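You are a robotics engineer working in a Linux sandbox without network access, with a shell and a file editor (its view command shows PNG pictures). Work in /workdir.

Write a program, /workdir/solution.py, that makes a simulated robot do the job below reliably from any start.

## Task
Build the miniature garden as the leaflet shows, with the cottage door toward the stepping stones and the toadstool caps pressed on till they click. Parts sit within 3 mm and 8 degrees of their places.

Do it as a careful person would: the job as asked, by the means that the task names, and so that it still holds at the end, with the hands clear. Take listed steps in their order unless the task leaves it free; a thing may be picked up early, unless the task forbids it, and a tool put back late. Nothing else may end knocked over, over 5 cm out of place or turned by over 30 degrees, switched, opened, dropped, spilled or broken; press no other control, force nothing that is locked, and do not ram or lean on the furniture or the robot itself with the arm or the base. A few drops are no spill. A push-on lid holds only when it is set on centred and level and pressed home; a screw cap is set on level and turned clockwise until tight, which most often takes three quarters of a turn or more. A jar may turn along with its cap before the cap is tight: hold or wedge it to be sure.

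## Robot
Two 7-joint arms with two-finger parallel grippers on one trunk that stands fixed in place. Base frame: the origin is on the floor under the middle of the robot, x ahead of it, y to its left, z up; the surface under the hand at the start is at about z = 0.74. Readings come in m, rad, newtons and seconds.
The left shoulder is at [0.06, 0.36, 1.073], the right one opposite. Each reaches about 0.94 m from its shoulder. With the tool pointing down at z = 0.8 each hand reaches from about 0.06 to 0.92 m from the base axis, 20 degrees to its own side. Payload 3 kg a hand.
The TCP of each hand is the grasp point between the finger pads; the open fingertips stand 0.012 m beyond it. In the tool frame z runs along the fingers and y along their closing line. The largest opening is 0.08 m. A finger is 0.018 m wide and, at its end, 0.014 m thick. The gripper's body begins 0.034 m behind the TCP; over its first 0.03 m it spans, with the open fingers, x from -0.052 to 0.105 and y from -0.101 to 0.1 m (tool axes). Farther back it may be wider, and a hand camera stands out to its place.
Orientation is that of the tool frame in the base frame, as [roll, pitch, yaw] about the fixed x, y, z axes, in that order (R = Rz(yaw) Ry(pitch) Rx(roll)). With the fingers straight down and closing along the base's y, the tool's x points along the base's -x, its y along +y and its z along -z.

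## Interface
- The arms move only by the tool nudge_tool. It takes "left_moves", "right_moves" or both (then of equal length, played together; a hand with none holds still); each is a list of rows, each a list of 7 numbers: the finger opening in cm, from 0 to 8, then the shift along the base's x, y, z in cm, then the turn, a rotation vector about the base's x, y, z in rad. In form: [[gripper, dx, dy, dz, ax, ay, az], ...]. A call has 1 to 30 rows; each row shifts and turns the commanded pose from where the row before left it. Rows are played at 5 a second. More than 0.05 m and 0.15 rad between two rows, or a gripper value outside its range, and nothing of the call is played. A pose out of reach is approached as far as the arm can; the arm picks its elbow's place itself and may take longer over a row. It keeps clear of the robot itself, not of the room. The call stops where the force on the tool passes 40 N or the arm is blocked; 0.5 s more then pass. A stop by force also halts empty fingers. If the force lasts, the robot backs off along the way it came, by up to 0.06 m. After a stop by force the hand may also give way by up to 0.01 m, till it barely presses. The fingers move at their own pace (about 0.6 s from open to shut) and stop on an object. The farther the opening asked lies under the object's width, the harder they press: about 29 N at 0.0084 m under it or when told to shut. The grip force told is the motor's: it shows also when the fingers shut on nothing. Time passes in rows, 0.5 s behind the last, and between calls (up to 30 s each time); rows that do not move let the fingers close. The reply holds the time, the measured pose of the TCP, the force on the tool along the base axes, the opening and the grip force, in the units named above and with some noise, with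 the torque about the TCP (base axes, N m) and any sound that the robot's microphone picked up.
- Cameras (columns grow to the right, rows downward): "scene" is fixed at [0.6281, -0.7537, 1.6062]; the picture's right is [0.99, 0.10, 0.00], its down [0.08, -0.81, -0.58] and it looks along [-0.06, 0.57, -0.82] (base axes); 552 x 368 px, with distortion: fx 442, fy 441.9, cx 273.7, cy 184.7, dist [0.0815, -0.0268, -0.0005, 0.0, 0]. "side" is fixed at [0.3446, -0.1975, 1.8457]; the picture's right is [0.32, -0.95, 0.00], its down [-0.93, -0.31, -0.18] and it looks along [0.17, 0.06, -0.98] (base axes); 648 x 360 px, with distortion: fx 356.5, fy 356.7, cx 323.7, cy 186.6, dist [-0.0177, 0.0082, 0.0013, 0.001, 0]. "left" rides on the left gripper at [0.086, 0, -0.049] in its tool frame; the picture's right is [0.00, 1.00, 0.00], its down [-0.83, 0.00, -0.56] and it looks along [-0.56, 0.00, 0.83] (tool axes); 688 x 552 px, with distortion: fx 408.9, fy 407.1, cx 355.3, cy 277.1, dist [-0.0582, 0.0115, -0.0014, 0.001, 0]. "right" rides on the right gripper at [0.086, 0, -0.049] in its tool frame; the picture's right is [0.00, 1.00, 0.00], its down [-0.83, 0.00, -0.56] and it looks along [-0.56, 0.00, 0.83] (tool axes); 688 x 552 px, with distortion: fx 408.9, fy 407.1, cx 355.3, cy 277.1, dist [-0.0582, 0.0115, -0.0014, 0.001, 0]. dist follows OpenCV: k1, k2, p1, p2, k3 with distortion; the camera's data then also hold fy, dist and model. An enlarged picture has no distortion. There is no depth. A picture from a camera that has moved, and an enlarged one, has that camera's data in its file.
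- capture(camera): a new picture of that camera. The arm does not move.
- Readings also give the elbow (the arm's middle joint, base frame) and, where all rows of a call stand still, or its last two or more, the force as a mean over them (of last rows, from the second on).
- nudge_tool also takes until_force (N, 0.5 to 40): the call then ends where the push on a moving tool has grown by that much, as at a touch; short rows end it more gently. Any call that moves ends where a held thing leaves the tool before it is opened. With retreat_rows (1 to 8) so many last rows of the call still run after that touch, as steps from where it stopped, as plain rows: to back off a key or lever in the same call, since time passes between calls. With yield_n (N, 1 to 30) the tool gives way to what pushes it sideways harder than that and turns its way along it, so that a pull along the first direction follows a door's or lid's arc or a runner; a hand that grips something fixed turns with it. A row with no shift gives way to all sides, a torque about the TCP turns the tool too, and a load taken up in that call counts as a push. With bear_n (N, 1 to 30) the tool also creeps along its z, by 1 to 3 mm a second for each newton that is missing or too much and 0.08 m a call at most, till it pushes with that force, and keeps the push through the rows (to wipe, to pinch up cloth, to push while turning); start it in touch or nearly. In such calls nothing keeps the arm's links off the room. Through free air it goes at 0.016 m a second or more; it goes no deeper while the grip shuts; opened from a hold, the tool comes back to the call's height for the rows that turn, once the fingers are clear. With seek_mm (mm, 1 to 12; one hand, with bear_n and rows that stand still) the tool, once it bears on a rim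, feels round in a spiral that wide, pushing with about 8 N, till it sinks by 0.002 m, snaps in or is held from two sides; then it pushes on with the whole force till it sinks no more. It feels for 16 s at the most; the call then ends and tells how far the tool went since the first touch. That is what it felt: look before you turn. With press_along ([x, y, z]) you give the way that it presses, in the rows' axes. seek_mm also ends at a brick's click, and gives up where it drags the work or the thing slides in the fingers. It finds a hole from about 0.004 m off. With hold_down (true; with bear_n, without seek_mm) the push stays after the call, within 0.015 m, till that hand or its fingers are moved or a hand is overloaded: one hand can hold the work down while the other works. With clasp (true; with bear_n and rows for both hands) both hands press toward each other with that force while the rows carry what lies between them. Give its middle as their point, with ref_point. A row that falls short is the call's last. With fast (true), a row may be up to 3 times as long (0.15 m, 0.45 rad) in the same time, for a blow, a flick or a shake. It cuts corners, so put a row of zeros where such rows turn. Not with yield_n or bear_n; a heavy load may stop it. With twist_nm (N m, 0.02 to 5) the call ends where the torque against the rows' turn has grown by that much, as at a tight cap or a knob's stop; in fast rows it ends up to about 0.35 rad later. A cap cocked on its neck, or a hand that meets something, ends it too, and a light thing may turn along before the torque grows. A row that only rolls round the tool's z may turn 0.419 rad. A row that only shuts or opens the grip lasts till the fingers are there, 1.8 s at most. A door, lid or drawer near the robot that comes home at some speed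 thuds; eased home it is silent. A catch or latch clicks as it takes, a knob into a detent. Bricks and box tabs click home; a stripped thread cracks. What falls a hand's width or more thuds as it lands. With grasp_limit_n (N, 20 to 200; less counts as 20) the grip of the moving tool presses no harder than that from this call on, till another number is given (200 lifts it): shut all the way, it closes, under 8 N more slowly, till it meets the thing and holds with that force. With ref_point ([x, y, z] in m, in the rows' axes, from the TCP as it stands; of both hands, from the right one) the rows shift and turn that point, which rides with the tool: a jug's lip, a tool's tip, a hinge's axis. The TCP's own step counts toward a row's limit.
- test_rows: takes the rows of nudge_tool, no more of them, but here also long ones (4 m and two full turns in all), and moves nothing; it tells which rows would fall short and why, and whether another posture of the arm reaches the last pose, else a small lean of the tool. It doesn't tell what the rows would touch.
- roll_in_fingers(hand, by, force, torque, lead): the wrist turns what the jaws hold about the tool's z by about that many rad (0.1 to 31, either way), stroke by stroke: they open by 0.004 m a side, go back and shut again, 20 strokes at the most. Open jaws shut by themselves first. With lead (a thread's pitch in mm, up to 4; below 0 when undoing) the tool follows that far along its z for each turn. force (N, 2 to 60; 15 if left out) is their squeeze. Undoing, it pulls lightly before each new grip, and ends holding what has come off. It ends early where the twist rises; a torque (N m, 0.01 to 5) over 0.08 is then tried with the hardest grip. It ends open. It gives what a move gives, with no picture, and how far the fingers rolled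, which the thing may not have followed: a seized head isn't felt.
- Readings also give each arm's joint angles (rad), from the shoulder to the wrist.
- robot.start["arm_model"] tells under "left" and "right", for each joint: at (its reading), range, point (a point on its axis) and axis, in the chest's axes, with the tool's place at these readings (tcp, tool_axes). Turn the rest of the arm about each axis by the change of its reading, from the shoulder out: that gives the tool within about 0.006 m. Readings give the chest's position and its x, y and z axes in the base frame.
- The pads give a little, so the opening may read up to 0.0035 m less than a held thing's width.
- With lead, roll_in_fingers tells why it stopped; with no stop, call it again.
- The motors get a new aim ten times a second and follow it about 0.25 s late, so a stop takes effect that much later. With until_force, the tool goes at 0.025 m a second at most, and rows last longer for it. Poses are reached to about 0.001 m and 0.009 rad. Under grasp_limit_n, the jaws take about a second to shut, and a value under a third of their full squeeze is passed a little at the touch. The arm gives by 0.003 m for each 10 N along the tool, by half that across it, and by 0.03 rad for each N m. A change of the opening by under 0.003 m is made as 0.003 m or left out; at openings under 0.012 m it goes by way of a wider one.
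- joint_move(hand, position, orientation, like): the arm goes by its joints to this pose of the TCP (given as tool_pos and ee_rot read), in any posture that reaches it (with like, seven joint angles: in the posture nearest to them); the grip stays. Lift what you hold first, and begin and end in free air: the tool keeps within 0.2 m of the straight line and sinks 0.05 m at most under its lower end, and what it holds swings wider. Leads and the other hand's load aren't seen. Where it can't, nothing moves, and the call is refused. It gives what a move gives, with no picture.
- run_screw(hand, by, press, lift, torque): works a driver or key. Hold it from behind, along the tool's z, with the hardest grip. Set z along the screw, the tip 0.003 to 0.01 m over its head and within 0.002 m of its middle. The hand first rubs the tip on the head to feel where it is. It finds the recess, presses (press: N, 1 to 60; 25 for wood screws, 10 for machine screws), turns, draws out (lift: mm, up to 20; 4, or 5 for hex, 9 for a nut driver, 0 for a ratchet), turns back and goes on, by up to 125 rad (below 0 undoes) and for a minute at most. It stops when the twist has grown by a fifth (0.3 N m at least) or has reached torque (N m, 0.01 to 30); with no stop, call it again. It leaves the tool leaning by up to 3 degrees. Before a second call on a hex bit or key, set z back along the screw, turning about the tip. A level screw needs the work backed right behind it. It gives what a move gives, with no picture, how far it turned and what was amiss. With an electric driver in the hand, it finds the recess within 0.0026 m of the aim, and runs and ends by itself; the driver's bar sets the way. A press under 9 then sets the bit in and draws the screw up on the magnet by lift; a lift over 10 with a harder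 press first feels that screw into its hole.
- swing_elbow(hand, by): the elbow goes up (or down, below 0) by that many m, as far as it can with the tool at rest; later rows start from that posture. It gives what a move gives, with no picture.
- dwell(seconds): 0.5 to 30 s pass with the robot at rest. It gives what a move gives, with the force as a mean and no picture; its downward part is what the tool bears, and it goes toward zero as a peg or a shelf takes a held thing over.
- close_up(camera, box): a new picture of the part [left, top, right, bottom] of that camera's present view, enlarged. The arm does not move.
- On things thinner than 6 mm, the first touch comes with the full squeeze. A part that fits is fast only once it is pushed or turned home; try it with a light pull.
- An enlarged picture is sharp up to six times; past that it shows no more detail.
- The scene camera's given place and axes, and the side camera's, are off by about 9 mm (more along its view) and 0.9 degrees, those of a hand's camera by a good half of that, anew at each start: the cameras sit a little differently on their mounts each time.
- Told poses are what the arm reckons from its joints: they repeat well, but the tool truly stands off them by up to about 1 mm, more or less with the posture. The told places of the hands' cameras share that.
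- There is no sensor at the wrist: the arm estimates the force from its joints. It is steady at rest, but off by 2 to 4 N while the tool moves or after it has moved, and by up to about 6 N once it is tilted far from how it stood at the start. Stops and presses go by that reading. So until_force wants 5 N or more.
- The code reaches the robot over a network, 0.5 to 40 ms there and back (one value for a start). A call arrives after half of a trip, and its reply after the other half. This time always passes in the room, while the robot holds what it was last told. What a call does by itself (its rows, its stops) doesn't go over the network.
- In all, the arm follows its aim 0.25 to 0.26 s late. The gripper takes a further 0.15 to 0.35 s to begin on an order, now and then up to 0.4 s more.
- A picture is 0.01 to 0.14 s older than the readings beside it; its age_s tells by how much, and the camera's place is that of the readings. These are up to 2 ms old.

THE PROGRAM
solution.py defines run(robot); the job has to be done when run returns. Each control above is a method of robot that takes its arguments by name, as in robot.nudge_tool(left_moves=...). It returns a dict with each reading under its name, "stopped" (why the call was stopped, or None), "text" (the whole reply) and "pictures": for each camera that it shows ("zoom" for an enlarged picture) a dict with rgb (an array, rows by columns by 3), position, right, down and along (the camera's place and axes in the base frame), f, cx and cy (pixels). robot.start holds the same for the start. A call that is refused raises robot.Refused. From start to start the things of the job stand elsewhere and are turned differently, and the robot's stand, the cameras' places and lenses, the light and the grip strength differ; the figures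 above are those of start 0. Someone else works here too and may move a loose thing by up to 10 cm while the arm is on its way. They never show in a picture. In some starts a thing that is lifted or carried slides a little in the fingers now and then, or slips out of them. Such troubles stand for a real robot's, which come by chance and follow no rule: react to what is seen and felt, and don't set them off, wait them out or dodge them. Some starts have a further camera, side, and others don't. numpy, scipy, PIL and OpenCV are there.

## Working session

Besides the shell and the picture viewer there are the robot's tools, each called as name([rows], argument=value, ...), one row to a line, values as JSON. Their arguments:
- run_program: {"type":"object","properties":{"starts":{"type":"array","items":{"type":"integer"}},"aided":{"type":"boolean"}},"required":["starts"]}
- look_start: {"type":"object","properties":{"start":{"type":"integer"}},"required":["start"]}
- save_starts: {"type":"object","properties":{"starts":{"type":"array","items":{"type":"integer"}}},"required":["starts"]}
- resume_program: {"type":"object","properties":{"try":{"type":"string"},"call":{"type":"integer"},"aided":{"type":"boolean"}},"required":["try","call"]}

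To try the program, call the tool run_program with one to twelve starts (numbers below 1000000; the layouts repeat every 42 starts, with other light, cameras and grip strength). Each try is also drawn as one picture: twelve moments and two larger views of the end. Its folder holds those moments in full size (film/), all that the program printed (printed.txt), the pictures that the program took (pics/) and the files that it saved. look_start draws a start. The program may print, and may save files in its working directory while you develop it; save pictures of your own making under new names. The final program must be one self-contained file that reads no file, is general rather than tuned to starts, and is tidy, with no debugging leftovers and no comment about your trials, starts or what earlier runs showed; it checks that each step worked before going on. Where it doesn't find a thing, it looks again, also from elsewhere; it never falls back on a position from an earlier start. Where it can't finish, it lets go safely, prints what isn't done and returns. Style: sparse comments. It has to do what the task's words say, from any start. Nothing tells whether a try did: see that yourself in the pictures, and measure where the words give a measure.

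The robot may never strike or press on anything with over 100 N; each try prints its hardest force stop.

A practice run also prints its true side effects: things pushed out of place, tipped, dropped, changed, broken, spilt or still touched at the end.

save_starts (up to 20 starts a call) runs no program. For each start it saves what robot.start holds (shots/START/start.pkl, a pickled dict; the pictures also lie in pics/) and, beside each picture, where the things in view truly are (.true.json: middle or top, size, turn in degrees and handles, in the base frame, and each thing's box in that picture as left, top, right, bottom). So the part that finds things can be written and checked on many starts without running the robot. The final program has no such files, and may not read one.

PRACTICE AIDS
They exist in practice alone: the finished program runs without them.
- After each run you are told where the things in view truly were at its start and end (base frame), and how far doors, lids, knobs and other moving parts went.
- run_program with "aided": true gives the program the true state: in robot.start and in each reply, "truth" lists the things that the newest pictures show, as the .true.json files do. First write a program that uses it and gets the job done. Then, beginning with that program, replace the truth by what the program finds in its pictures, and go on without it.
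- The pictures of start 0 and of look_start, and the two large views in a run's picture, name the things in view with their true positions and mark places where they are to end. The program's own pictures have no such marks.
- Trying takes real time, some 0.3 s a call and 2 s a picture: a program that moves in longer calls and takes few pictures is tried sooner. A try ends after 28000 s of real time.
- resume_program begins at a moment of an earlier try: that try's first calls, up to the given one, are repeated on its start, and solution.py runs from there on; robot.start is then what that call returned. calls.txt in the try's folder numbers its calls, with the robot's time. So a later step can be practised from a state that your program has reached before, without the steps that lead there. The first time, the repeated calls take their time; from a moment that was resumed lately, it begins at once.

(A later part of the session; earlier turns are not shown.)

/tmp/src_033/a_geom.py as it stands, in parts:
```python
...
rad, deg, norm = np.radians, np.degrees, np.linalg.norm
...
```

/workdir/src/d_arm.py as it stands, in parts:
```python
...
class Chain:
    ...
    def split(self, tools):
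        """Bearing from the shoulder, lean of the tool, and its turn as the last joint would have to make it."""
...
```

run_program(starts=[62,63,66,67,69,70,71,72,73,74,75,76])

```text
start 62: the program ran to its end; ended at 653 s after 355 calls; force stops 0; side effects: none; picture: runs/033_start62/film.png
truly, at the start (base frame, m): garden base middle [0.544, -0.121, 0.752], turned -20.0 degrees; cottage middle [0.848, 0.124, 0.766], turned -81.0 degrees; footbridge middle [0.844, 0.047, 0.758], turned -177.0 degrees; picket fence middle [0.821, -0.21, 0.758], turned -61.0 degrees; picket fence middle [0.812, -0.431, 0.758], turned 4.0 degrees; fir trunk middle [0.811, -0.02, 0.774], turned -86.0 degrees; toadstool stem middle [0.572, -0.273, 0.757], turned -88.0 degrees; toadstool stem middle [0.613, -0.296, 0.757], turned -122.0 degrees; lamp post middle [0.786, 0.177, 0.773], turned -93.0 degrees; cottage roof middle [0.592, 0.32, 0.755], turned -139.0 degrees; chimney middle [0.872, 0.263, 0.759], turned 58.0 degrees; lower fir tier middle [0.751, 0.004, 0.752], turned -113.0 degrees; fir top middle [0.654, 0.053, 0.761], turned -25.0 degrees; toadstool cap middle [0.517, -0.307, 0.749], turned -42.0 degrees; toadstool cap middle [0.718, -0.364, 0.749], turned 5.0 degrees; spout middle [0.66, 0.395, 0.754], turned -90.0 degrees
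truly, at the end (base frame, m): garden base middle [0.544, -0.121, 0.752], turned -20.0 degrees; cottage middle [0.539, -0.076, 0.776], turned -20.0 degrees; footbridge middle [0.564, -0.17, 0.768], turned -20.0 degrees; picket fence middle [0.439, -0.153, 0.768], turned -20.0 degrees; picket fence middle [0.654, -0.09, 0.768], turned 160.0 degrees; fir trunk middle [0.472, -0.047, 0.784], turned -20.0 degrees; toadstool stem middle [0.452, -0.104, 0.767], turned 3.0 degrees; toadstool stem middle [0.606, -0.12, 0.767], turned -76.0 degrees; lamp post middle [0.635, -0.175, 0.783], turned -110.0 degrees; cottage roof middle [0.539, -0.076, 0.81], turned 160.0 degrees; chimney middle [0.539, -0.076, 0.829], turned 70.0 degrees; lower fir tier middle [0.471, -0.047, 0.792], turned -119.0 degrees; fir top middle [0.471, -0.047, 0.825], turned -30.0 degrees; toadstool cap middle [0.606, -0.12, 0.788], turned -56.0 degrees; toadstool cap middle [0.452, -0.104, 0.788], turned 43.0 degrees; largest slate middle [0.64, 0.585, 0.745], turned -90.0 degrees
The garden is built.

start 63: the program ran to its end; ended at 653 s after 343 calls; force stops 0; side effects: none; picture: runs/033_start63/film.png
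truly, at the start (base frame, m): garden base middle [0.566, -0.092, 0.752], turned 172.0 degrees; cottage middle [0.765, -0.259, 0.766], turned -39.0 degrees; footbridge middle [0.56, -0.387, 0.758], turned -64.0 degrees; picket fence middle [0.647, -0.343, 0.758], turned -48.0 degrees; picket fence middle [0.761, -0.354, 0.758], turned -61.0 degrees; fir trunk middle [0.639, 0.053, 0.774], turned -89.0 degrees; toadstool stem middle [0.49, -0.363, 0.757], turned 132.0 degrees; toadstool stem middle [0.384, -0.17, 0.757], turned -150.0 degrees; lamp post middle [0.634, 0.126, 0.773], turned -102.0 degrees; cottage roof middle [0.454, 0.094, 0.755], turned -54.0 degrees; chimney middle [0.614, 0.178, 0.759], turned 15.0 degrees; lower fir tier middle [0.68, 0.213, 0.752], turned 110.0 degrees; fir top middle [0.553, 0.055, 0.761], turned 97.0 degrees; toadstool cap middle [0.675, -0.243, 0.749], turned 140.0 degrees; toadstool cap middle [0.801, -0.464, 0.749], turned 119.0 degrees; spout middle [0.56, 0.345, 0.754], turned -90.0 degrees
truly, at the end (base frame, m): garden base middle [0.566, -0.092, 0.752], turned 172.0 degrees; cottage middle [0.58, -0.134, 0.776], turned 172.0 degrees; footbridge middle [0.536, -0.048, 0.768], turned 172.0 degrees; picket fence middle [0.466, -0.145, 0.768], turned -8.0 degrees; picket fence middle [0.662, -0.039, 0.768], turned -8.0 degrees; fir trunk middle [0.653, -0.15, 0.784], turned -102.0 degrees; toadstool stem middle [0.659, -0.09, 0.767], turned -168.0 degrees; toadstool stem middle [0.505, -0.106, 0.767], turned -155.0 degrees; lamp post middle [0.465, -0.058, 0.783], turned 172.0 degrees; cottage roof middle [0.58, -0.135, 0.81], turned 172.0 degrees; chimney middle [0.581, -0.135, 0.829], turned -98.0 degrees; lower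 fir tier middle [0.653, -0.15, 0.792], turned 61.0 degrees; fir top middle [0.653, -0.15, 0.825], turned 62.0 degrees; toadstool cap middle [0.505, -0.106, 0.788], turned 176.0 degrees; toadstool cap middle [0.659, -0.09, 0.788], turned 180.0 degrees; middle slate middle [0.623, 0.55, 0.745], turned -90.0 degrees
The garden is built.

start 66: the program ran to its end; ended at 658 s after 349 calls; force stops 0; side effects: none; picture: runs/033_start66/film.png
truly, at the start (base frame, m): garden base middle [0.568, -0.014, 0.752], turned -174.0 degrees; cottage middle [0.704, 0.183, 0.766], turned -87.0 degrees; footbridge middle [0.693, -0.196, 0.758], turned 25.0 degrees; picket fence middle [0.644, -0.303, 0.758], turned -112.0 degrees; picket fence middle [0.573, -0.353, 0.758], turned 34.0 degrees; fir trunk middle [0.683, 0.111, 0.774], turned -78.0 degrees; toadstool stem middle [0.758, -0.1, 0.757], turned 82.0 degrees; toadstool stem middle [0.62, -0.243, 0.757], turned 46.0 degrees; lamp post middle [0.72, 0.124, 0.773], turned -64.0 degrees; cottage roof middle [0.439, 0.191, 0.755], turned 24.0 degrees; chimney middle [0.768, 0.156, 0.759], turned 159.0 degrees; lower fir tier middle [0.602, 0.314, 0.752], turned -2.0 degrees; fir top middle [0.697, 0.3, 0.761], turned 76.0 degrees; toadstool cap middle [0.68, -0.457, 0.749], turned -99.0 degrees; toadstool cap middle [0.497, -0.189, 0.749], turned 7.0 degrees; spout middle [0.56, 0.445, 0.754], turned -90.0 degrees
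truly, at the end (base frame, m): garden base middle [0.568, -0.014, 0.752], turned -174.0 degrees; cottage middle [0.593, -0.052, 0.776], turned -174.0 degrees; footbridge middle [0.529, 0.022, 0.768], turned 6.0 degrees; picket fence middle [0.649, 0.061, 0.768], turned 6.0 degrees; picket fence middle [0.483, -0.09, 0.768], turned 6.0 degrees; fir trunk middle [0.667, -0.049, 0.784], turned -98.0 degrees; toadstool stem middle [0.512, -0.042, 0.767], turned 17.0 degrees; toadstool stem middle [0.658, 0.01, 0.767], turned 96.0 degrees; lamp post middle [0.462, -0.005, 0.783], turned -174.0 degrees; cottage roof middle [0.593, -0.053, 0.81], turned 6.0 degrees; chimney middle [0.593, -0.053, 0.829], turned -174.0 degrees; lower fir tier middle [0.667, -0.049, 0.792], turned -15.0 degrees; fir top middle [0.667, -0.049, 0.825], turned 46.0 degrees; toadstool cap middle [0.658, 0.01, 0.788], turned -29.0 degrees; toadstool cap middle [0.512, -0.042, 0.788], turned -11.0 degrees; plant cup middle [0.635, 0.452, 0.773], turned -90.0 degrees
The garden is built.

start 67: the program ran to its end; ended at 833 s after 460 calls; force stops 0; side effects: none; picture: runs/033_start67/film.png
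truly, at the start (base frame, m): garden base middle [0.704, -0.166, 0.752], turned -88.0 degrees; cottage middle [0.607, 0.127, 0.766], turned 90.0 degrees; footbridge middle [0.502, -0.312, 0.758], turned 114.0 degrees; picket fence middle [0.517, -0.174, 0.758], turned 24.0 degrees; picket fence middle [0.604, -0.376, 0.758], turned 15.0 degrees; fir trunk middle [0.846, -0.085, 0.774], turned -77.0 degrees; toadstool stem middle [0.793, -0.332, 0.757], turned 141.0 degrees; toadstool stem middle [0.932, -0.402, 0.757], turned 13.0 degrees; lamp post middle [0.805, 0.126, 0.773], turned -111.0 degrees; cottage roof middle [0.529, -0.08, 0.755], turned 48.0 degrees; chimney middle [0.82, 0.179, 0.759], turned -119.0 degrees; lower fir tier middle [0.704, 0.18, 0.752], turned 119.0 degrees; fir top middle [0.812, 0.055, 0.761], turned -108.0 degrees; toadstool cap middle [0.834, -0.278, 0.749], turned 70.0 degrees; toadstool cap middle [0.671, -0.38, 0.749], turned 161.0 degrees; spout middle [0.66, 0.345, 0.754], turned -90.0 degrees
truly, at the end (base frame, m): garden base middle [0.704, -0.166, 0.752], turned -88.0 degrees; cottage middle [0.744, -0.146, 0.776], turned -88.0 degrees; footbridge middle [0.665, -0.203, 0.768], turned 92.0 degrees; picket fence middle [0.635, -0.081, 0.768], turned 92.0 degrees; picket fence middle [0.773, -0.256, 0.768], turned 92.0 degrees; fir trunk middle [0.746, -0.071, 0.784], turned -70.0 degrees; toadstool stem middle [0.686, -0.075, 0.767], turned 34.0 degrees; toadstool stem middle [0.728, -0.223, 0.767], turned -99.0 degrees; lamp post middle [0.687, -0.271, 0.783], turned -88.0 degrees; cottage roof middle [0.744, -0.146, 0.81], turned 92.0 degrees; chimney middle [0.745, -0.146, 0.829], turned -178.0 degrees; lower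 fir tier middle [0.746, -0.071, 0.792], turned 91.0 degrees; fir top middle [0.747, -0.071, 0.825], turned -79.0 degrees; toadstool cap middle [0.686, -0.075, 0.788], turned 27.0 degrees; toadstool cap middle [0.728, -0.223, 0.788], turned 168.0 degrees; largest slate middle [0.64, 0.535, 0.745], turned -90.0 degrees
Trying again: the cottage has shifted in the hand.
Trying again: the right arm was stopped: stopped in row 30 (right hand): the held thing left the tool; the commanded pose is now the measured one.
The garden is built.

start 69: the program ran to its end; ended at 652 s after 347 calls; force stops 0; side effects: none; picture: runs/033_start69/film.png
truly, at the start (base frame, m): garden base middle [0.571, -0.168, 0.752], turned -112.0 degrees; cottage middle [0.602, 0.079, 0.766], turned 74.0 degrees; footbridge middle [0.601, -0.496, 0.758], turned -35.0 degrees; picket fence middle [0.702, -0.376, 0.758], turned 132.0 degrees; picket fence middle [0.642, -0.643, 0.758], turned 124.0 degrees; fir trunk middle [0.733, -0.046, 0.774], turned -76.0 degrees; toadstool stem middle [0.748, -0.465, 0.757], turned -16.0 degrees; toadstool stem middle [0.761, -0.19, 0.757], turned -84.0 degrees; lamp post middle [0.683, 0.057, 0.773], turned -72.0 degrees; cottage roof middle [0.581, 0.216, 0.755], turned 171.0 degrees; chimney middle [0.717, 0.189, 0.759], turned -41.0 degrees; lower fir tier middle [0.424, 0.093, 0.752], turned 179.0 degrees; fir top middle [0.772, -0.135, 0.761], turned -120.0 degrees; toadstool cap middle [0.685, -0.517, 0.749], turned -56.0 degrees; toadstool cap middle [0.57, -0.382, 0.749], turned -114.0 degrees; spout middle [0.56, 0.295, 0.754], turned -90.0 degrees
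truly, at the end (base frame, m): garden base middle [0.571, -0.168, 0.752], turned -112.0 degrees; cottage middle [0.616, -0.165, 0.776], turned -112.0 degrees; footbridge middle [0.52, -0.185, 0.768], turned -112.0 degrees; picket fence middle [0.543, -0.062, 0.768], turned 68.0 degrees; picket fence middle [0.598, -0.278, 0.768], turned -112.0 degrees; fir trunk middle [0.648, -0.098, 0.784], turned -79.0 degrees; toadstool stem middle [0.592, -0.077, 0.767], turned 121.0 degrees; toadstool stem middle [0.569, -0.23, 0.767], turned 104.0 degrees; lamp post middle [0.513, -0.257, 0.783], turned -112.0 degrees; cottage roof middle [0.617, -0.165, 0.81], turned -112.0 degrees; chimney middle [0.617, -0.166, 0.829], turned -113.0 degrees; lower fir tier middle [0.648, -0.098, 0.792], turned 158.0 degrees; fir top middle [0.648, -0.099, 0.825], turned -52.0 degrees; toadstool cap middle [0.592, -0.077, 0.788], turned -103.0 degrees; toadstool cap middle [0.569, -0.23, 0.788], turned -116.0 degrees; waterfall basin middle [0.605, 0.69, 0.768], turned -90.0 degrees
The garden is built.

start 70: the program ran to its end; ended at 727 s after 372 calls; force stops 0; side effects: none; picture: runs/033_start70/film.png
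truly, at the start (base frame, m): garden base middle [0.605, -0.08, 0.752], turned -90.0 degrees; cottage middle [0.654, 0.201, 0.766], turned 156.0 degrees; footbridge middle [0.479, -0.338, 0.758], turned 159.0 degrees; picket fence middle [0.753, -0.295, 0.758], turned -167.0 degrees; picket fence middle [0.394, -0.294, 0.758], turned 130.0 degrees; fir trunk middle [0.678, 0.095, 0.774], turned -114.0 degrees; toadstool stem middle [0.483, -0.18, 0.757], turned 116.0 degrees; toadstool stem middle [0.726, -0.179, 0.757], turned -145.0 degrees; lamp post middle [0.805, 0.147, 0.773], turned -123.0 degrees; cottage roof middle [0.55, 0.205, 0.755], turned 155.0 degrees; chimney middle [0.731, 0.114, 0.759], turned -131.0 degrees; lower fir tier middle [0.899, 0.169, 0.752], turned 23.0 degrees; fir top middle [0.767, -0.044, 0.761], turned 54.0 degrees; toadstool cap middle [0.599, -0.492, 0.749], turned 145.0 degrees; toadstool cap middle [0.664, -0.324, 0.749], turned 32.0 degrees; plant cup middle [0.635, 0.402, 0.773], turned -90.0 degrees
truly, at the end (base frame, m): garden base middle [0.605, -0.08, 0.752], turned -90.0 degrees; cottage middle [0.645, -0.06, 0.776], turned -90.0 degrees; footbridge middle [0.566, -0.115, 0.768], turned -90.0 degrees; picket fence middle [0.671, -0.171, 0.768], turned -90.0 degrees; picket fence middle [0.539, 0.007, 0.768], turned -90.0 degrees; fir trunk middle [0.65, 0.014, 0.784], turned -120.0 degrees; toadstool stem middle [0.626, -0.138, 0.767], turned 31.0 degrees; toadstool stem middle [0.59, 0.012, 0.767], turned -179.0 degrees; lamp post middle [0.585, -0.184, 0.783], turned 180.0 degrees; cottage roof middle [0.645, -0.06, 0.81], turned 90.0 degrees; chimney middle [0.646, -0.06, 0.829], turned -90.0 degrees;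 lower fir tier middle [0.65, 0.014, 0.792], turned -60.0 degrees; fir top middle [0.65, 0.014, 0.825], turned -180.0 degrees; toadstool cap middle [0.59, 0.012, 0.788], turned 120.0 degrees; toadstool cap middle [0.626, -0.138, 0.788], turned 62.0 degrees; middle slate middle [0.623, 0.6, 0.745], turned -90.0 degrees
The garden is built.

start 71: the program ran to its end; ended at 654 s after 348 calls; force stops 0; side effects: none; picture: runs/033_start71/film.png
truly, at the start (base frame, m): garden base middle [0.656, -0.201, 0.752], turned -85.0 degrees; cottage middle [0.518, 0.004, 0.766], turned 143.0 degrees; footbridge middle [0.49, -0.292, 0.758], turned 155.0 degrees; picket fence middle [0.638, -0.387, 0.758], turned -162.0 degrees; picket fence middle [0.806, -0.386, 0.758], turned -147.0 degrees; fir trunk middle [0.667, -0.033, 0.774], turned -122.0 degrees; toadstool stem middle [0.721, -0.523, 0.757], turned 69.0 degrees; toadstool stem middle [0.661, -0.429, 0.757], turned -73.0 degrees; lamp post middle [0.802, 0.087, 0.773], turned -69.0 degrees; cottage roof middle [0.755, -0.009, 0.755], turned 54.0 degrees; chimney middle [0.802, 0.169, 0.759], turned -120.0 degrees; lower fir tier middle [0.485, 0.136, 0.752], turned 109.0 degrees; fir top middle [0.696, 0.065, 0.761], turned -98.0 degrees; toadstool cap middle [0.875, -0.446, 0.749], turned -115.0 degrees; toadstool cap middle [0.441, -0.359, 0.749], turned -1.0 degrees; plant cup middle [0.685, 0.302, 0.773], turned -90.0 degrees
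truly, at the end (base frame, m): garden base middle [0.656, -0.201, 0.752], turned -85.0 degrees; cottage middle [0.694, -0.177, 0.776], turned -85.0 degrees; footbridge middle [0.62, -0.239, 0.768], turned 95.0 degrees; picket fence middle [0.582, -0.119, 0.768], turned -84.0 degrees; picket fence middle [0.73, -0.286, 0.768], turned -85.0 degrees; fir trunk middle [0.692, -0.103, 0.784], turned -121.0 degrees; toadstool stem middle [0.632, -0.11, 0.767], turned 49.0 degrees; toadstool stem middle [0.683, -0.256, 0.767], turned 2.0 degrees; lamp post middle [0.645, -0.306, 0.783], turned 5.0 degrees; cottage roof middle [0.694, -0.177, 0.81], turned -85.0 degrees; chimney middle [0.695, -0.177, 0.829], turned -175.0 degrees; lower fir tier middle [0.693, -0.103, 0.792], turned 96.0 degrees; fir top middle [0.692, -0.103, 0.825], turned -25.0 degrees; toadstool cap middle [0.632, -0.11, 0.788], turned -110.0 degrees; toadstool cap middle [0.683, -0.256, 0.788], turned -76.0 degrees; largest slate middle [0.59, 0.485, 0.745], turned -90.0 degrees
The garden is built.

start 72: the program ran to its end; ended at 704 s after 368 calls; force stops 0; side effects: none; picture: runs/033_start72/film.png
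truly, at the start (base frame, m): garden base middle [0.664, -0.118, 0.752], turned -91.0 degrees; cottage middle [0.439, 0.255, 0.766], turned -32.0 degrees; footbridge middle [0.723, -0.345, 0.758], turned 105.0 degrees; picket fence middle [0.746, 0.123, 0.758], turned -29.0 degrees; picket fence middle [0.777, -0.482, 0.758], turned -31.0 degrees; fir trunk middle [0.691, 0.106, 0.774], turned -115.0 degrees; toadstool stem middle [0.551, -0.184, 0.757], turned -75.0 degrees; toadstool stem middle [0.715, -0.278, 0.757], turned 124.0 degrees; lamp post middle [0.803, 0.15, 0.773], turned -125.0 degrees; cottage roof middle [0.637, 0.305, 0.755], turned -125.0 degrees; chimney middle [0.599, 0.149, 0.759], turned -171.0 degrees; lower fir tier middle [0.593, 0.087, 0.752], turned 84.0 degrees; fir top middle [0.81, 0.054, 0.761], turned -121.0 degrees; toadstool cap middle [0.821, -0.313, 0.749], turned -90.0 degrees; toadstool cap middle [0.549, -0.346, 0.749], turned 120.0 degrees; spout middle [0.61, 0.395, 0.754], turned -90.0 degrees
truly, at the end (base frame, m): garden base middle [0.664, -0.118, 0.752], turned -91.0 degrees; cottage middle [0.704, -0.099, 0.776], turned -91.0 degrees; footbridge middle [0.624, -0.152, 0.768], turned -91.0 degrees; picket fence middle [0.6, -0.028, 0.768], turned -91.0 degrees; picket fence middle [0.729, -0.211, 0.768], turned 89.0 degrees; fir trunk middle [0.711, -0.024, 0.784], turned -126.0 degrees; toadstool stem middle [0.686, -0.176, 0.767], turned 139.0 degrees; toadstool stem middle [0.65, -0.025, 0.767], turned 39.0 degrees; lamp post middle [0.643, -0.221, 0.783], turned -91.0 degrees; cottage roof middle [0.705, -0.099, 0.81], turned 89.0 degrees; chimney middle [0.705, -0.099, 0.829], turned 89.0 degrees; lower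 fir tier middle [0.711, -0.024, 0.792], turned 80.0 degrees; fir top middle [0.71, -0.024, 0.825], turned 50.0 degrees; toadstool cap middle [0.686, -0.176, 0.788], turned -61.0 degrees; toadstool cap middle [0.65, -0.025, 0.788], turned 80.0 degrees; largest slate middle [0.59, 0.585, 0.745], turned -90.0 degrees
Trying again: the cottage is not where it was.
The garden is built.

start 73: the program ran to its end; ended at 727 s after 372 calls; force stops 0; side effects: none; picture: runs/033_start73/film.png
truly, at the start (base frame, m): garden base middle [0.668, -0.159, 0.752], turned -91.0 degrees; cottage middle [0.66, 0.189, 0.766], turned 95.0 degrees; footbridge middle [0.491, -0.137, 0.758], turned -99.0 degrees; picket fence middle [0.516, -0.294, 0.758], turned 2.0 degrees; picket fence middle [0.399, -0.322, 0.758], turned -56.0 degrees; fir trunk middle [0.683, 0.075, 0.774], turned -126.0 degrees; toadstool stem middle [0.783, -0.358, 0.757], turned -140.0 degrees; toadstool stem middle [0.662, -0.338, 0.757], turned 101.0 degrees; lamp post middle [0.71, 0.181, 0.773], turned -68.0 degrees; cottage roof middle [0.748, 0.059, 0.755], turned 23.0 degrees; chimney middle [0.567, 0.159, 0.759], turned 94.0 degrees; lower fir tier middle [0.787, 0.279, 0.752], turned 152.0 degrees; fir top middle [0.801, -0.111, 0.761], turned -118.0 degrees; toadstool cap middle [0.725, -0.414, 0.749], turned -16.0 degrees; toadstool cap middle [0.7, -0.484, 0.749], turned 96.0 degrees; plant cup middle [0.685, 0.352, 0.773], turned -90.0 degrees
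truly, at the end (base frame, m): garden base middle [0.668, -0.159, 0.752], turned -91.0 degrees; cottage middle [0.709, -0.14, 0.776], turned -91.0 degrees; footbridge middle [0.627, -0.193, 0.768], turned 89.0 degrees; picket fence middle [0.732, -0.252, 0.768], turned 89.0 degrees; picket fence middle [0.604, -0.069, 0.768], turned 89.0 degrees; fir trunk middle [0.716, -0.066, 0.784], turned -133.0 degrees; toadstool stem middle [0.655, -0.066, 0.767], turned 173.0 degrees; toadstool stem middle [0.689, -0.217, 0.767], turned 100.0 degrees; lamp post middle [0.646, -0.263, 0.783], turned -2.0 degrees; cottage roof middle [0.709, -0.14, 0.81], turned -91.0 degrees; chimney middle [0.709, -0.14, 0.829], turned 179.0 degrees; lower fir tier middle [0.717, -0.065, 0.792], turned 89.0 degrees; fir top middle [0.716, -0.065, 0.825], turned 39.0 degrees; toadstool cap middle [0.655, -0.066, 0.788], turned -53.0 degrees; toadstool cap middle [0.689, -0.217, 0.788], turned 135.0 degrees; largest slate middle [0.59, 0.535, 0.745], turned -90.0 degrees
The garden is built.

start 74: the program ran to its end; ended at 680 s after 351 calls; force stops 0; side effects: none; picture: runs/033_start74/film.png
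truly, at the start (base frame, m): garden base middle [0.596, -0.167, 0.752], turned -82.0 degrees; cottage middle [0.419, -0.052, 0.766], turned 115.0 degrees; footbridge middle [0.754, -0.127, 0.758], turned 154.0 degrees; picket fence middle [0.615, -0.562, 0.758], turned 121.0 degrees; picket fence middle [0.384, -0.249, 0.758], turned -34.0 degrees; fir trunk middle [0.68, 0.05, 0.774], turned -100.0 degrees; toadstool stem middle [0.773, -0.289, 0.757], turned 70.0 degrees; toadstool stem middle [0.882, -0.421, 0.757], turned 11.0 degrees; lamp post middle [0.697, 0.149, 0.773], turned -109.0 degrees; cottage roof middle [0.749, -0.029, 0.755], turned 120.0 degrees; chimney middle [0.612, 0.293, 0.759], turned 143.0 degrees; lower fir tier middle [0.781, 0.255, 0.752], turned -151.0 degrees; fir top middle [0.63, 0.113, 0.761], turned -84.0 degrees; toadstool cap middle [0.571, -0.483, 0.749], turned 0.0 degrees; toadstool cap middle [0.746, -0.209, 0.749], turned 176.0 degrees; spout middle [0.56, 0.345, 0.754], turned -90.0 degrees
truly, at the end (base frame, m): garden base middle [0.596, -0.167, 0.752], turned -82.0 degrees; cottage middle [0.633, -0.142, 0.776], turned -82.0 degrees; footbridge middle [0.562, -0.208, 0.768], turned 98.0 degrees; picket fence middle [0.518, -0.09, 0.768], turned -82.0 degrees; picket fence middle [0.674, -0.249, 0.768], turned -82.0 degrees; fir trunk middle [0.627, -0.068, 0.784], turned -113.0 degrees; toadstool stem middle [0.568, -0.078, 0.767], turned 33.0 degrees; toadstool stem middle [0.626, -0.221, 0.767], turned 54.0 degrees; lamp post middle [0.59, -0.273, 0.783], turned -82.0 degrees; cottage roof middle [0.634, -0.142, 0.81], turned -82.0 degrees; chimney middle [0.634, -0.143, 0.829], turned -172.0 degrees; lower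 fir tier middle [0.626, -0.068, 0.792], turned -142.0 degrees; fir top middle [0.627, -0.068, 0.825], turned -112.0 degrees; toadstool cap middle [0.568, -0.078, 0.788], turned -17.0 degrees; toadstool cap middle [0.626, -0.221, 0.788], turned -155.0 degrees; middle slate middle [0.623, 0.55, 0.745], turned -90.0 degrees
The garden is built.

start 75: the program ran to its end; ended at 744 s after 374 calls; force stops 0; side effects: none; picture: runs/033_start75/film.png
truly, at the start (base frame, m): garden base middle [0.586, -0.182, 0.752], turned 178.0 degrees; cottage middle [0.79, -0.079, 0.766], turned 68.0 degrees; footbridge middle [0.58, -0.541, 0.758], turned -63.0 degrees; picket fence middle [0.483, -0.374, 0.758], turned 3.0 degrees; picket fence middle [0.718, -0.449, 0.758], turned -144.0 degrees; fir trunk middle [0.675, -0.039, 0.774], turned -120.0 degrees; toadstool stem middle [0.634, -0.485, 0.757], turned 148.0 degrees; toadstool stem middle [0.655, -0.548, 0.757], turned 139.0 degrees; lamp post middle [0.787, 0.001, 0.773], turned -86.0 degrees; cottage roof middle [0.843, 0.094, 0.755], turned 59.0 degrees; chimney middle [0.674, 0.013, 0.759], turned -123.0 degrees; lower fir tier middle [0.591, 0.009, 0.752], turned -119.0 degrees; fir top middle [0.672, 0.08, 0.761], turned -109.0 degrees; toadstool cap middle [0.773, -0.298, 0.749], turned -10.0 degrees; toadstool cap middle [0.792, -0.403, 0.749], turned -11.0 degrees; largest slate middle [0.59, 0.485, 0.745], turned -90.0 degrees
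truly, at the end (base frame, m): garden base middle [0.586, -0.182, 0.752], turned 178.0 degrees; cottage middle [0.604, -0.223, 0.776], turned 178.0 degrees; footbridge middle [0.552, -0.14, 0.768], turned 178.0 degrees; picket fence middle [0.492, -0.244, 0.768], turned -3.0 degrees; picket fence middle [0.676, -0.119, 0.768], turned 177.0 degrees; fir trunk middle [0.678, -0.23, 0.784], turned -143.0 degrees; toadstool stem middle [0.679, -0.17, 0.767], turned -144.0 degrees; toadstool stem middle [0.527, -0.201, 0.767], turned 99.0 degrees; lamp post middle [0.483, -0.158, 0.783], turned 87.0 degrees; cottage roof middle [0.604, -0.222, 0.81], turned -2.0 degrees; chimney middle [0.603, -0.222, 0.829], turned 178.0 degrees; lower fir tier middle [0.678, -0.23, 0.792], turned -152.0 degrees; fir top middle [0.678, -0.229, 0.825], turned -163.0 degrees; toadstool cap middle [0.679, -0.17, 0.788], turned 42.0 degrees; toadstool cap middle [0.527, -0.201, 0.788], turned 6.0 degrees; large slate middle [0.755, 0.49, 0.745], turned -90.0 degrees
The garden is built.

start 76: the program ran to its end; ended at 692 s after 363 calls; force stops 0; side effects: none; picture: runs/033_start76/film.png
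truly, at the start (base frame, m): garden base middle [0.5, -0.281, 0.752], turned -1.0 degrees; cottage middle [0.724, 0.19, 0.766], turned 57.0 degrees; footbridge middle [0.905, -0.434, 0.758], turned 10.0 degrees; picket fence middle [0.514, -0.48, 0.758], turned 101.0 degrees; picket fence middle [0.807, -0.395, 0.758], turned 96.0 degrees; fir trunk middle [0.703, -0.037, 0.774], turned -55.0 degrees; toadstool stem middle [0.677, -0.144, 0.757], turned 169.0 degrees; toadstool stem middle [0.505, -0.077, 0.757], turned 66.0 degrees; lamp post middle [0.667, 0.171, 0.773], turned -96.0 degrees; cottage roof middle [0.567, 0.058, 0.755], turned 125.0 degrees; chimney middle [0.684, 0.113, 0.759], turned 71.0 degrees; lower fir tier middle [0.861, 0.206, 0.752], turned -154.0 degrees; fir top middle [0.597, 0.175, 0.761], turned 144.0 degrees; toadstool cap middle [0.779, -0.508, 0.749], turned 24.0 degrees; toadstool cap middle [0.684, -0.415, 0.749], turned -113.0 degrees; spout middle [0.61, 0.345, 0.754], turned -90.0 degrees
truly, at the end (base frame, m): garden base middle [0.501, -0.281, 0.752], turned -1.0 degrees; cottage middle [0.482, -0.241, 0.776], turned -1.0 degrees; footbridge middle [0.535, -0.322, 0.768], turned 179.0 degrees; picket fence middle [0.593, -0.216, 0.768], turned -1.0 degrees; picket fence middle [0.411, -0.346, 0.768], turned 179.0 degrees; fir trunk middle [0.407, -0.235, 0.784], turned -80.0 degrees; toadstool stem middle [0.559, -0.26, 0.767], turned -77.0 degrees; toadstool stem middle [0.409, -0.295, 0.767], turned -10.0 degrees; lamp post middle [0.604, -0.303, 0.783], turned -91.0 degrees; cottage roof middle [0.482, -0.242, 0.81], turned -1.0 degrees; chimney middle [0.482, -0.242, 0.829], turned 89.0 degrees; lower fir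 tier middle [0.407, -0.234, 0.792], turned -161.0 degrees; fir top middle [0.406, -0.235, 0.825], turned 139.0 degrees; toadstool cap middle [0.559, -0.26, 0.788], turned 57.0 degrees; toadstool cap middle [0.409, -0.295, 0.788], turned -178.0 degrees; largest slate middle [0.59, 0.535, 0.745], turned -90.0 degrees
Trying again: the lower fir tier is not where it was.
The garden is built.
```

```bash
cd /workdir; ls runs/033_start62 runs/033_start62/film | head -40; cat runs/033_start62/printed.txt; tail -3 runs/033_start62/calls.txt; cat dev/errs.py | head -40; grep -l "truly" -r runs/033_start62 | head
```

```text
runs/033_start62:
calls.txt
film
film.png
pics
printed.txt
solution.py

runs/033_start62/film:
00_0s.png
01_22s.png
02_53s.png
03_112s.png
04_143s.png
05_180s.png
06_232s.png
07_289s.png
08_359s.png
09_448s.png
10_558s.png
11_653s.png
The garden is built.
353 642.7 s close_up
354 652.4 s nudge_tool
355 653.4 s nudge_tool
from replay import *
import collections
E=collections.defaultdict(list)
for pre in sys.argv[1:]:
  for d in sorted(glob.glob(f'/workdir/runs/{pre}*/log.pkl')):
    st,L=pickle.load(open(d,'rb')); r=L[-1][2]
    if 'truth' not in r: continue
    th=r['truth']; th=th['things'] if isinstance(th,dict) else th
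    P = lambda t: pose((t["centre"][0] * 1000, t["centre"][1] * 1000, t["foot_top_z"][0] * 1000), yaw=rad(t["yaw"]))
    base=[P(t) for t in th if t["name"] == "garden base"][0]
    for s,(kind,seat,_) in enumerate(STEPS[:14]):
        c=[(inv(base@pose(seat))@P(t),t['tilt']) for t in th if t['name']==kind.name]
        if not c: continue
        o,tilt=min(c,key=lambda o:norm(o[0][:3,3]))
        if norm(o[:3,3])<8:
            E[s].append((*o[:3,3],tilt))
            if norm(o[:2,3])>1.9: print(d.split('/')[-2],kind.name,o[:3,3],tilt)
for s,e in E.items():
    e=np.array(e); print(STEPS[s][0].name,len(e),'mean',e.mean(0),'std',e.std(0),'max',norm(e[:,:2],axis=1).max().round(1))
print(th[0])
```

View /workdir/runs/033_start67/film.png

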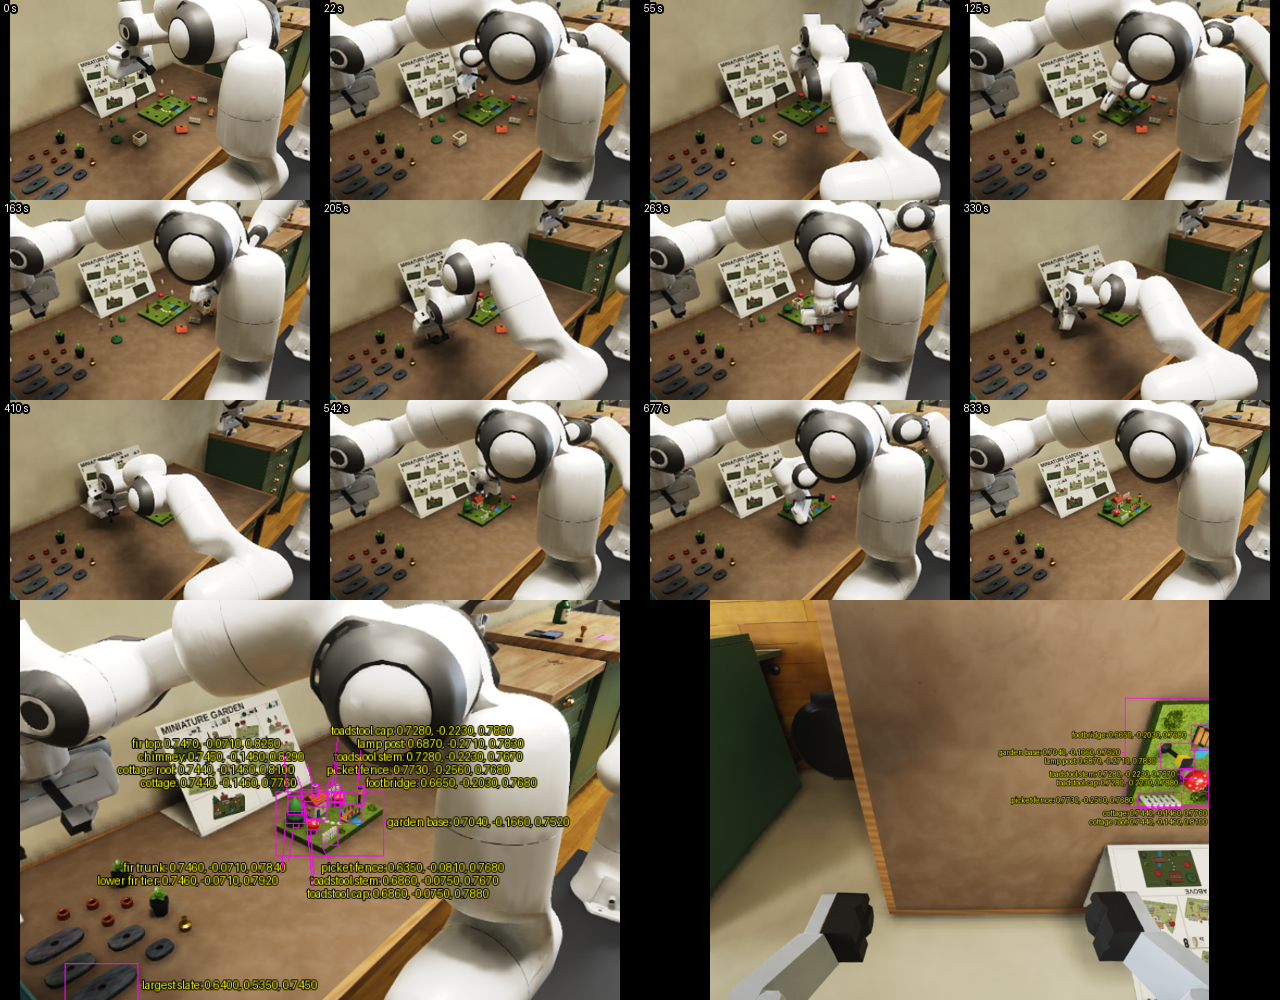

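```bash
cd /workdir; cat > dev/ends.py <<'EOF'
import numpy as np, sys
# order: base cottage bridge fence fence trunk stem stem lamp roof chimney tier top cap cap ; x y z yaw
S=[('cottage',[(-20,40)],776,360),('bridge',[(35,-40)],768,180),('fence',[(-88,-66),(92,66)],768,180),('fence',[(-88,-66),(92,66)],768,180),
('trunk',[(-94,45)],784,0),('stem',[(-92,-15),(58,22)],767,0),('stem',[(-92,-15),(58,22)],767,0),('lamp',[(104,-20)],783,90),('roof',[(-20,40)],810,180),
('chimney',[(-20,40)],829,90),('tier',[(-94,45)],792,0),('top',[(-94,45)],825,0),('cap',[(-92,-15),(58,22)],788,0),('cap',[(-92,-15),(58,22)],788,0)]
for line in sys.stdin:
    if not line.strip(): continue
    n,rest=line.split(':'); P=np.array([[float(v) for v in p.split()] for p in rest.split(';')]); b=P[0]; a=np.radians(b[3])
    R=np.array([[np.cos(a),-np.sin(a)],[np.sin(a),np.cos(a)]]); out=[]; used=set()
    for (name,seats,z,per),p in zip(S,P[1:],strict=True):
        q=(p[:2]-b[:2])@R; d=np.linalg.norm(q-np.array(seats),axis=1); used.add((name,d.argmin()))
        out.append((d.min(),abs(p[2]-z),abs((p[3]-b[3]+per/2)%per-per/2) if per else 0,name))
    w=max(out); print(n,'seats',len(used),'xy %.1f (%s)'%(w[0],w[3]),'z',max(o[1] for o in out),'yaw',max(o[2] for o in out))
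EOF
python3 dev/ends.py <<'EOF'
62: 544 -121 752 -20;539 -76 776 -20;564 -170 768 -20;439 -153 768 -20;654 -90 768 160;472 -47 784 -20;452 -104 767 3;606 -120 767 -76;635 -175 783 -110;539 -76 810 160;539 -76 829 70;471 -47 792 0;471 -47 825 0;606 -120 788 0;452 -104 788 0
63: 566 -92 752 172;580 -134 776 172;536 -48 768 172;466 -145 768 -8;662 -39 768 -8;653 -150 784 0;659 -90 767 0;505 -106 767 0;465 -58 783 172;580 -135 810 172;581 -135 829 -98;653 -150 792 0;653 -150 825 0;505 -106 788 0;659 -90 788 0
66: 568 -14 752 -174;593 -52 776 -174;529 22 768 6;649 61 768 6;483 -90 768 6;667 -49 784 0;512 -42 767 0;658 10 767 0;462 -5 783 -174;593 -53 810 6;593 -53 829 -174;667 -49 792 0;667 -49 825 0;658 10 788 0;512 -42 788 0
67: 704 -166 752 -88;744 -146 776 -88;665 -203 768 92;635 -81 768 92;773 -256 768 92;746 -71 784 0;686 -75 767 0;728 -223 767 0;687 -271 783 -88;744 -146 810 92;745 -146 829 -178;746 -71 792 0;747 -71 825 0;686 -75 788 0;728 -223 788 0
69: 571 -168 752 -112;616 -165 776 -112;520 -185 768 -112;543 -62 768 68;598 -278 768 -112;648 -98 784 0;592 -77 767 0;569 -230 767 0;513 -257 783 -112;617 -165 810 -112;617 -166 829 -113;648 -98 792 0;648 -99 825 0;592 -77 788 0;569 -230 788 0
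70: 605 -80 752 -90;645 -60 776 -90;566 -115 768 -90;671 -171 768 -90;539 7 768 -90;650 14 784 0;626 -138 767 0;590 12 767 0;585 -184 783 180;645 -60 810 90;646 -60 829 -90;650 14 792 0;650 14 825 0;590 12 788 0;626 -138 788 0
71: 656 -201 752 -85;694 -177 776 -85;620 -239 768 95;582 -119 768 -84;730 -286 768 -85;692 -103 784 0;632 -110 767 0;683 -256 767 0;645 -306 783 5;694 -177 810 -85;695 -177 829 -175;693 -103 792 0;692 -103 825 0;632 -110 788 0;683 -256 788 0
72: 664 -118 752 -91;704 -99 776 -91;624 -152 768 -91;600 -28 768 -91;729 -211 768 89;711 -24 784 0;686 -176 767 0;650 -25 767 0;643 -221 783 -91;705 -99 810 89;705 -99 829 89;711 -24 792 0;710 -24 825 0;686 -176 788 0;650 -25 788 0
73: 668 -159 752 -91;709 -140 776 -91;627 -193 768 89;732 -252 768 89;604 -69 768 89;716 -66 784 0;655 -66 767 0;689 -217 767 0;646 -263 783 -2;709 -140 810 -91;709 -140 829 179;717 -65 792 0;716 -65 825 0;655 -66 788 0;689 -217 788 0
74: 596 -167 752 -82;633 -142 776 -82;562 -208 768 98;518 -90 768 -82;674 -249 768 -82;627 -68 784 0;568 -78 767 0;626 -221 767 0;590 -273 783 -82;634 -142 810 -82;634 -143 829 -172;626 -68 792 0;627 -68 825 0;568 -78 788 0;626 -221 788 0
75: 586 -182 752 178;604 -223 776 178;552 -140 768 178;492 -244 768 -3;676 -119 768 177;678 -230 784 0;679 -170 767 0;527 -201 767 0;483 -158 783 87;604 -222 810 -2;603 -222 829 178;678 -230 792 0;678 -229 825 0;679 -170 788 0;527 -201 788 0
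76: 501 -281 752 -1;482 -241 776 -1;535 -322 768 179;593 -216 768 -1;411 -346 768 179;407 -235 784 0;559 -260 767 0;409 -295 767 0;604 -303 783 -91;482 -242 810 -1;482 -242 829 89;407 -234 792 0;406 -235 825 0;559 -260 788 0;409 -295 788 0
EOF
```

```text
62 seats 14 xy 1.1 (fence) z 0.0 yaw 0.0
63 seats 14 xy 1.0 (bridge) z 0.0 yaw 0.0
66 seats 14 xy 1.6 (roof) z 0.0 yaw 0.0
67 seats 14 xy 2.2 (chimney) z 0.0 yaw 0.0
69 seats 14 xy 2.1 (chimney) z 0.0 yaw 1.0
70 seats 14 xy 1.0 (stem) z 0.0 yaw 0.0
71 seats 14 xy 1.2 (stem) z 0.0 yaw 1.0
72 seats 14 xy 1.1 (stem) z 0.0 yaw 0.0
73 seats 14 xy 2.5 (tier) z 0.0 yaw 1.0
74 seats 14 xy 1.8 (chimney) z 0.0 yaw 0.0
75 seats 14 xy 1.7 (chimney) z 0.0 yaw 1.0
76 seats 14 xy 1.9 (top) z 0.0 yaw 0.0
```

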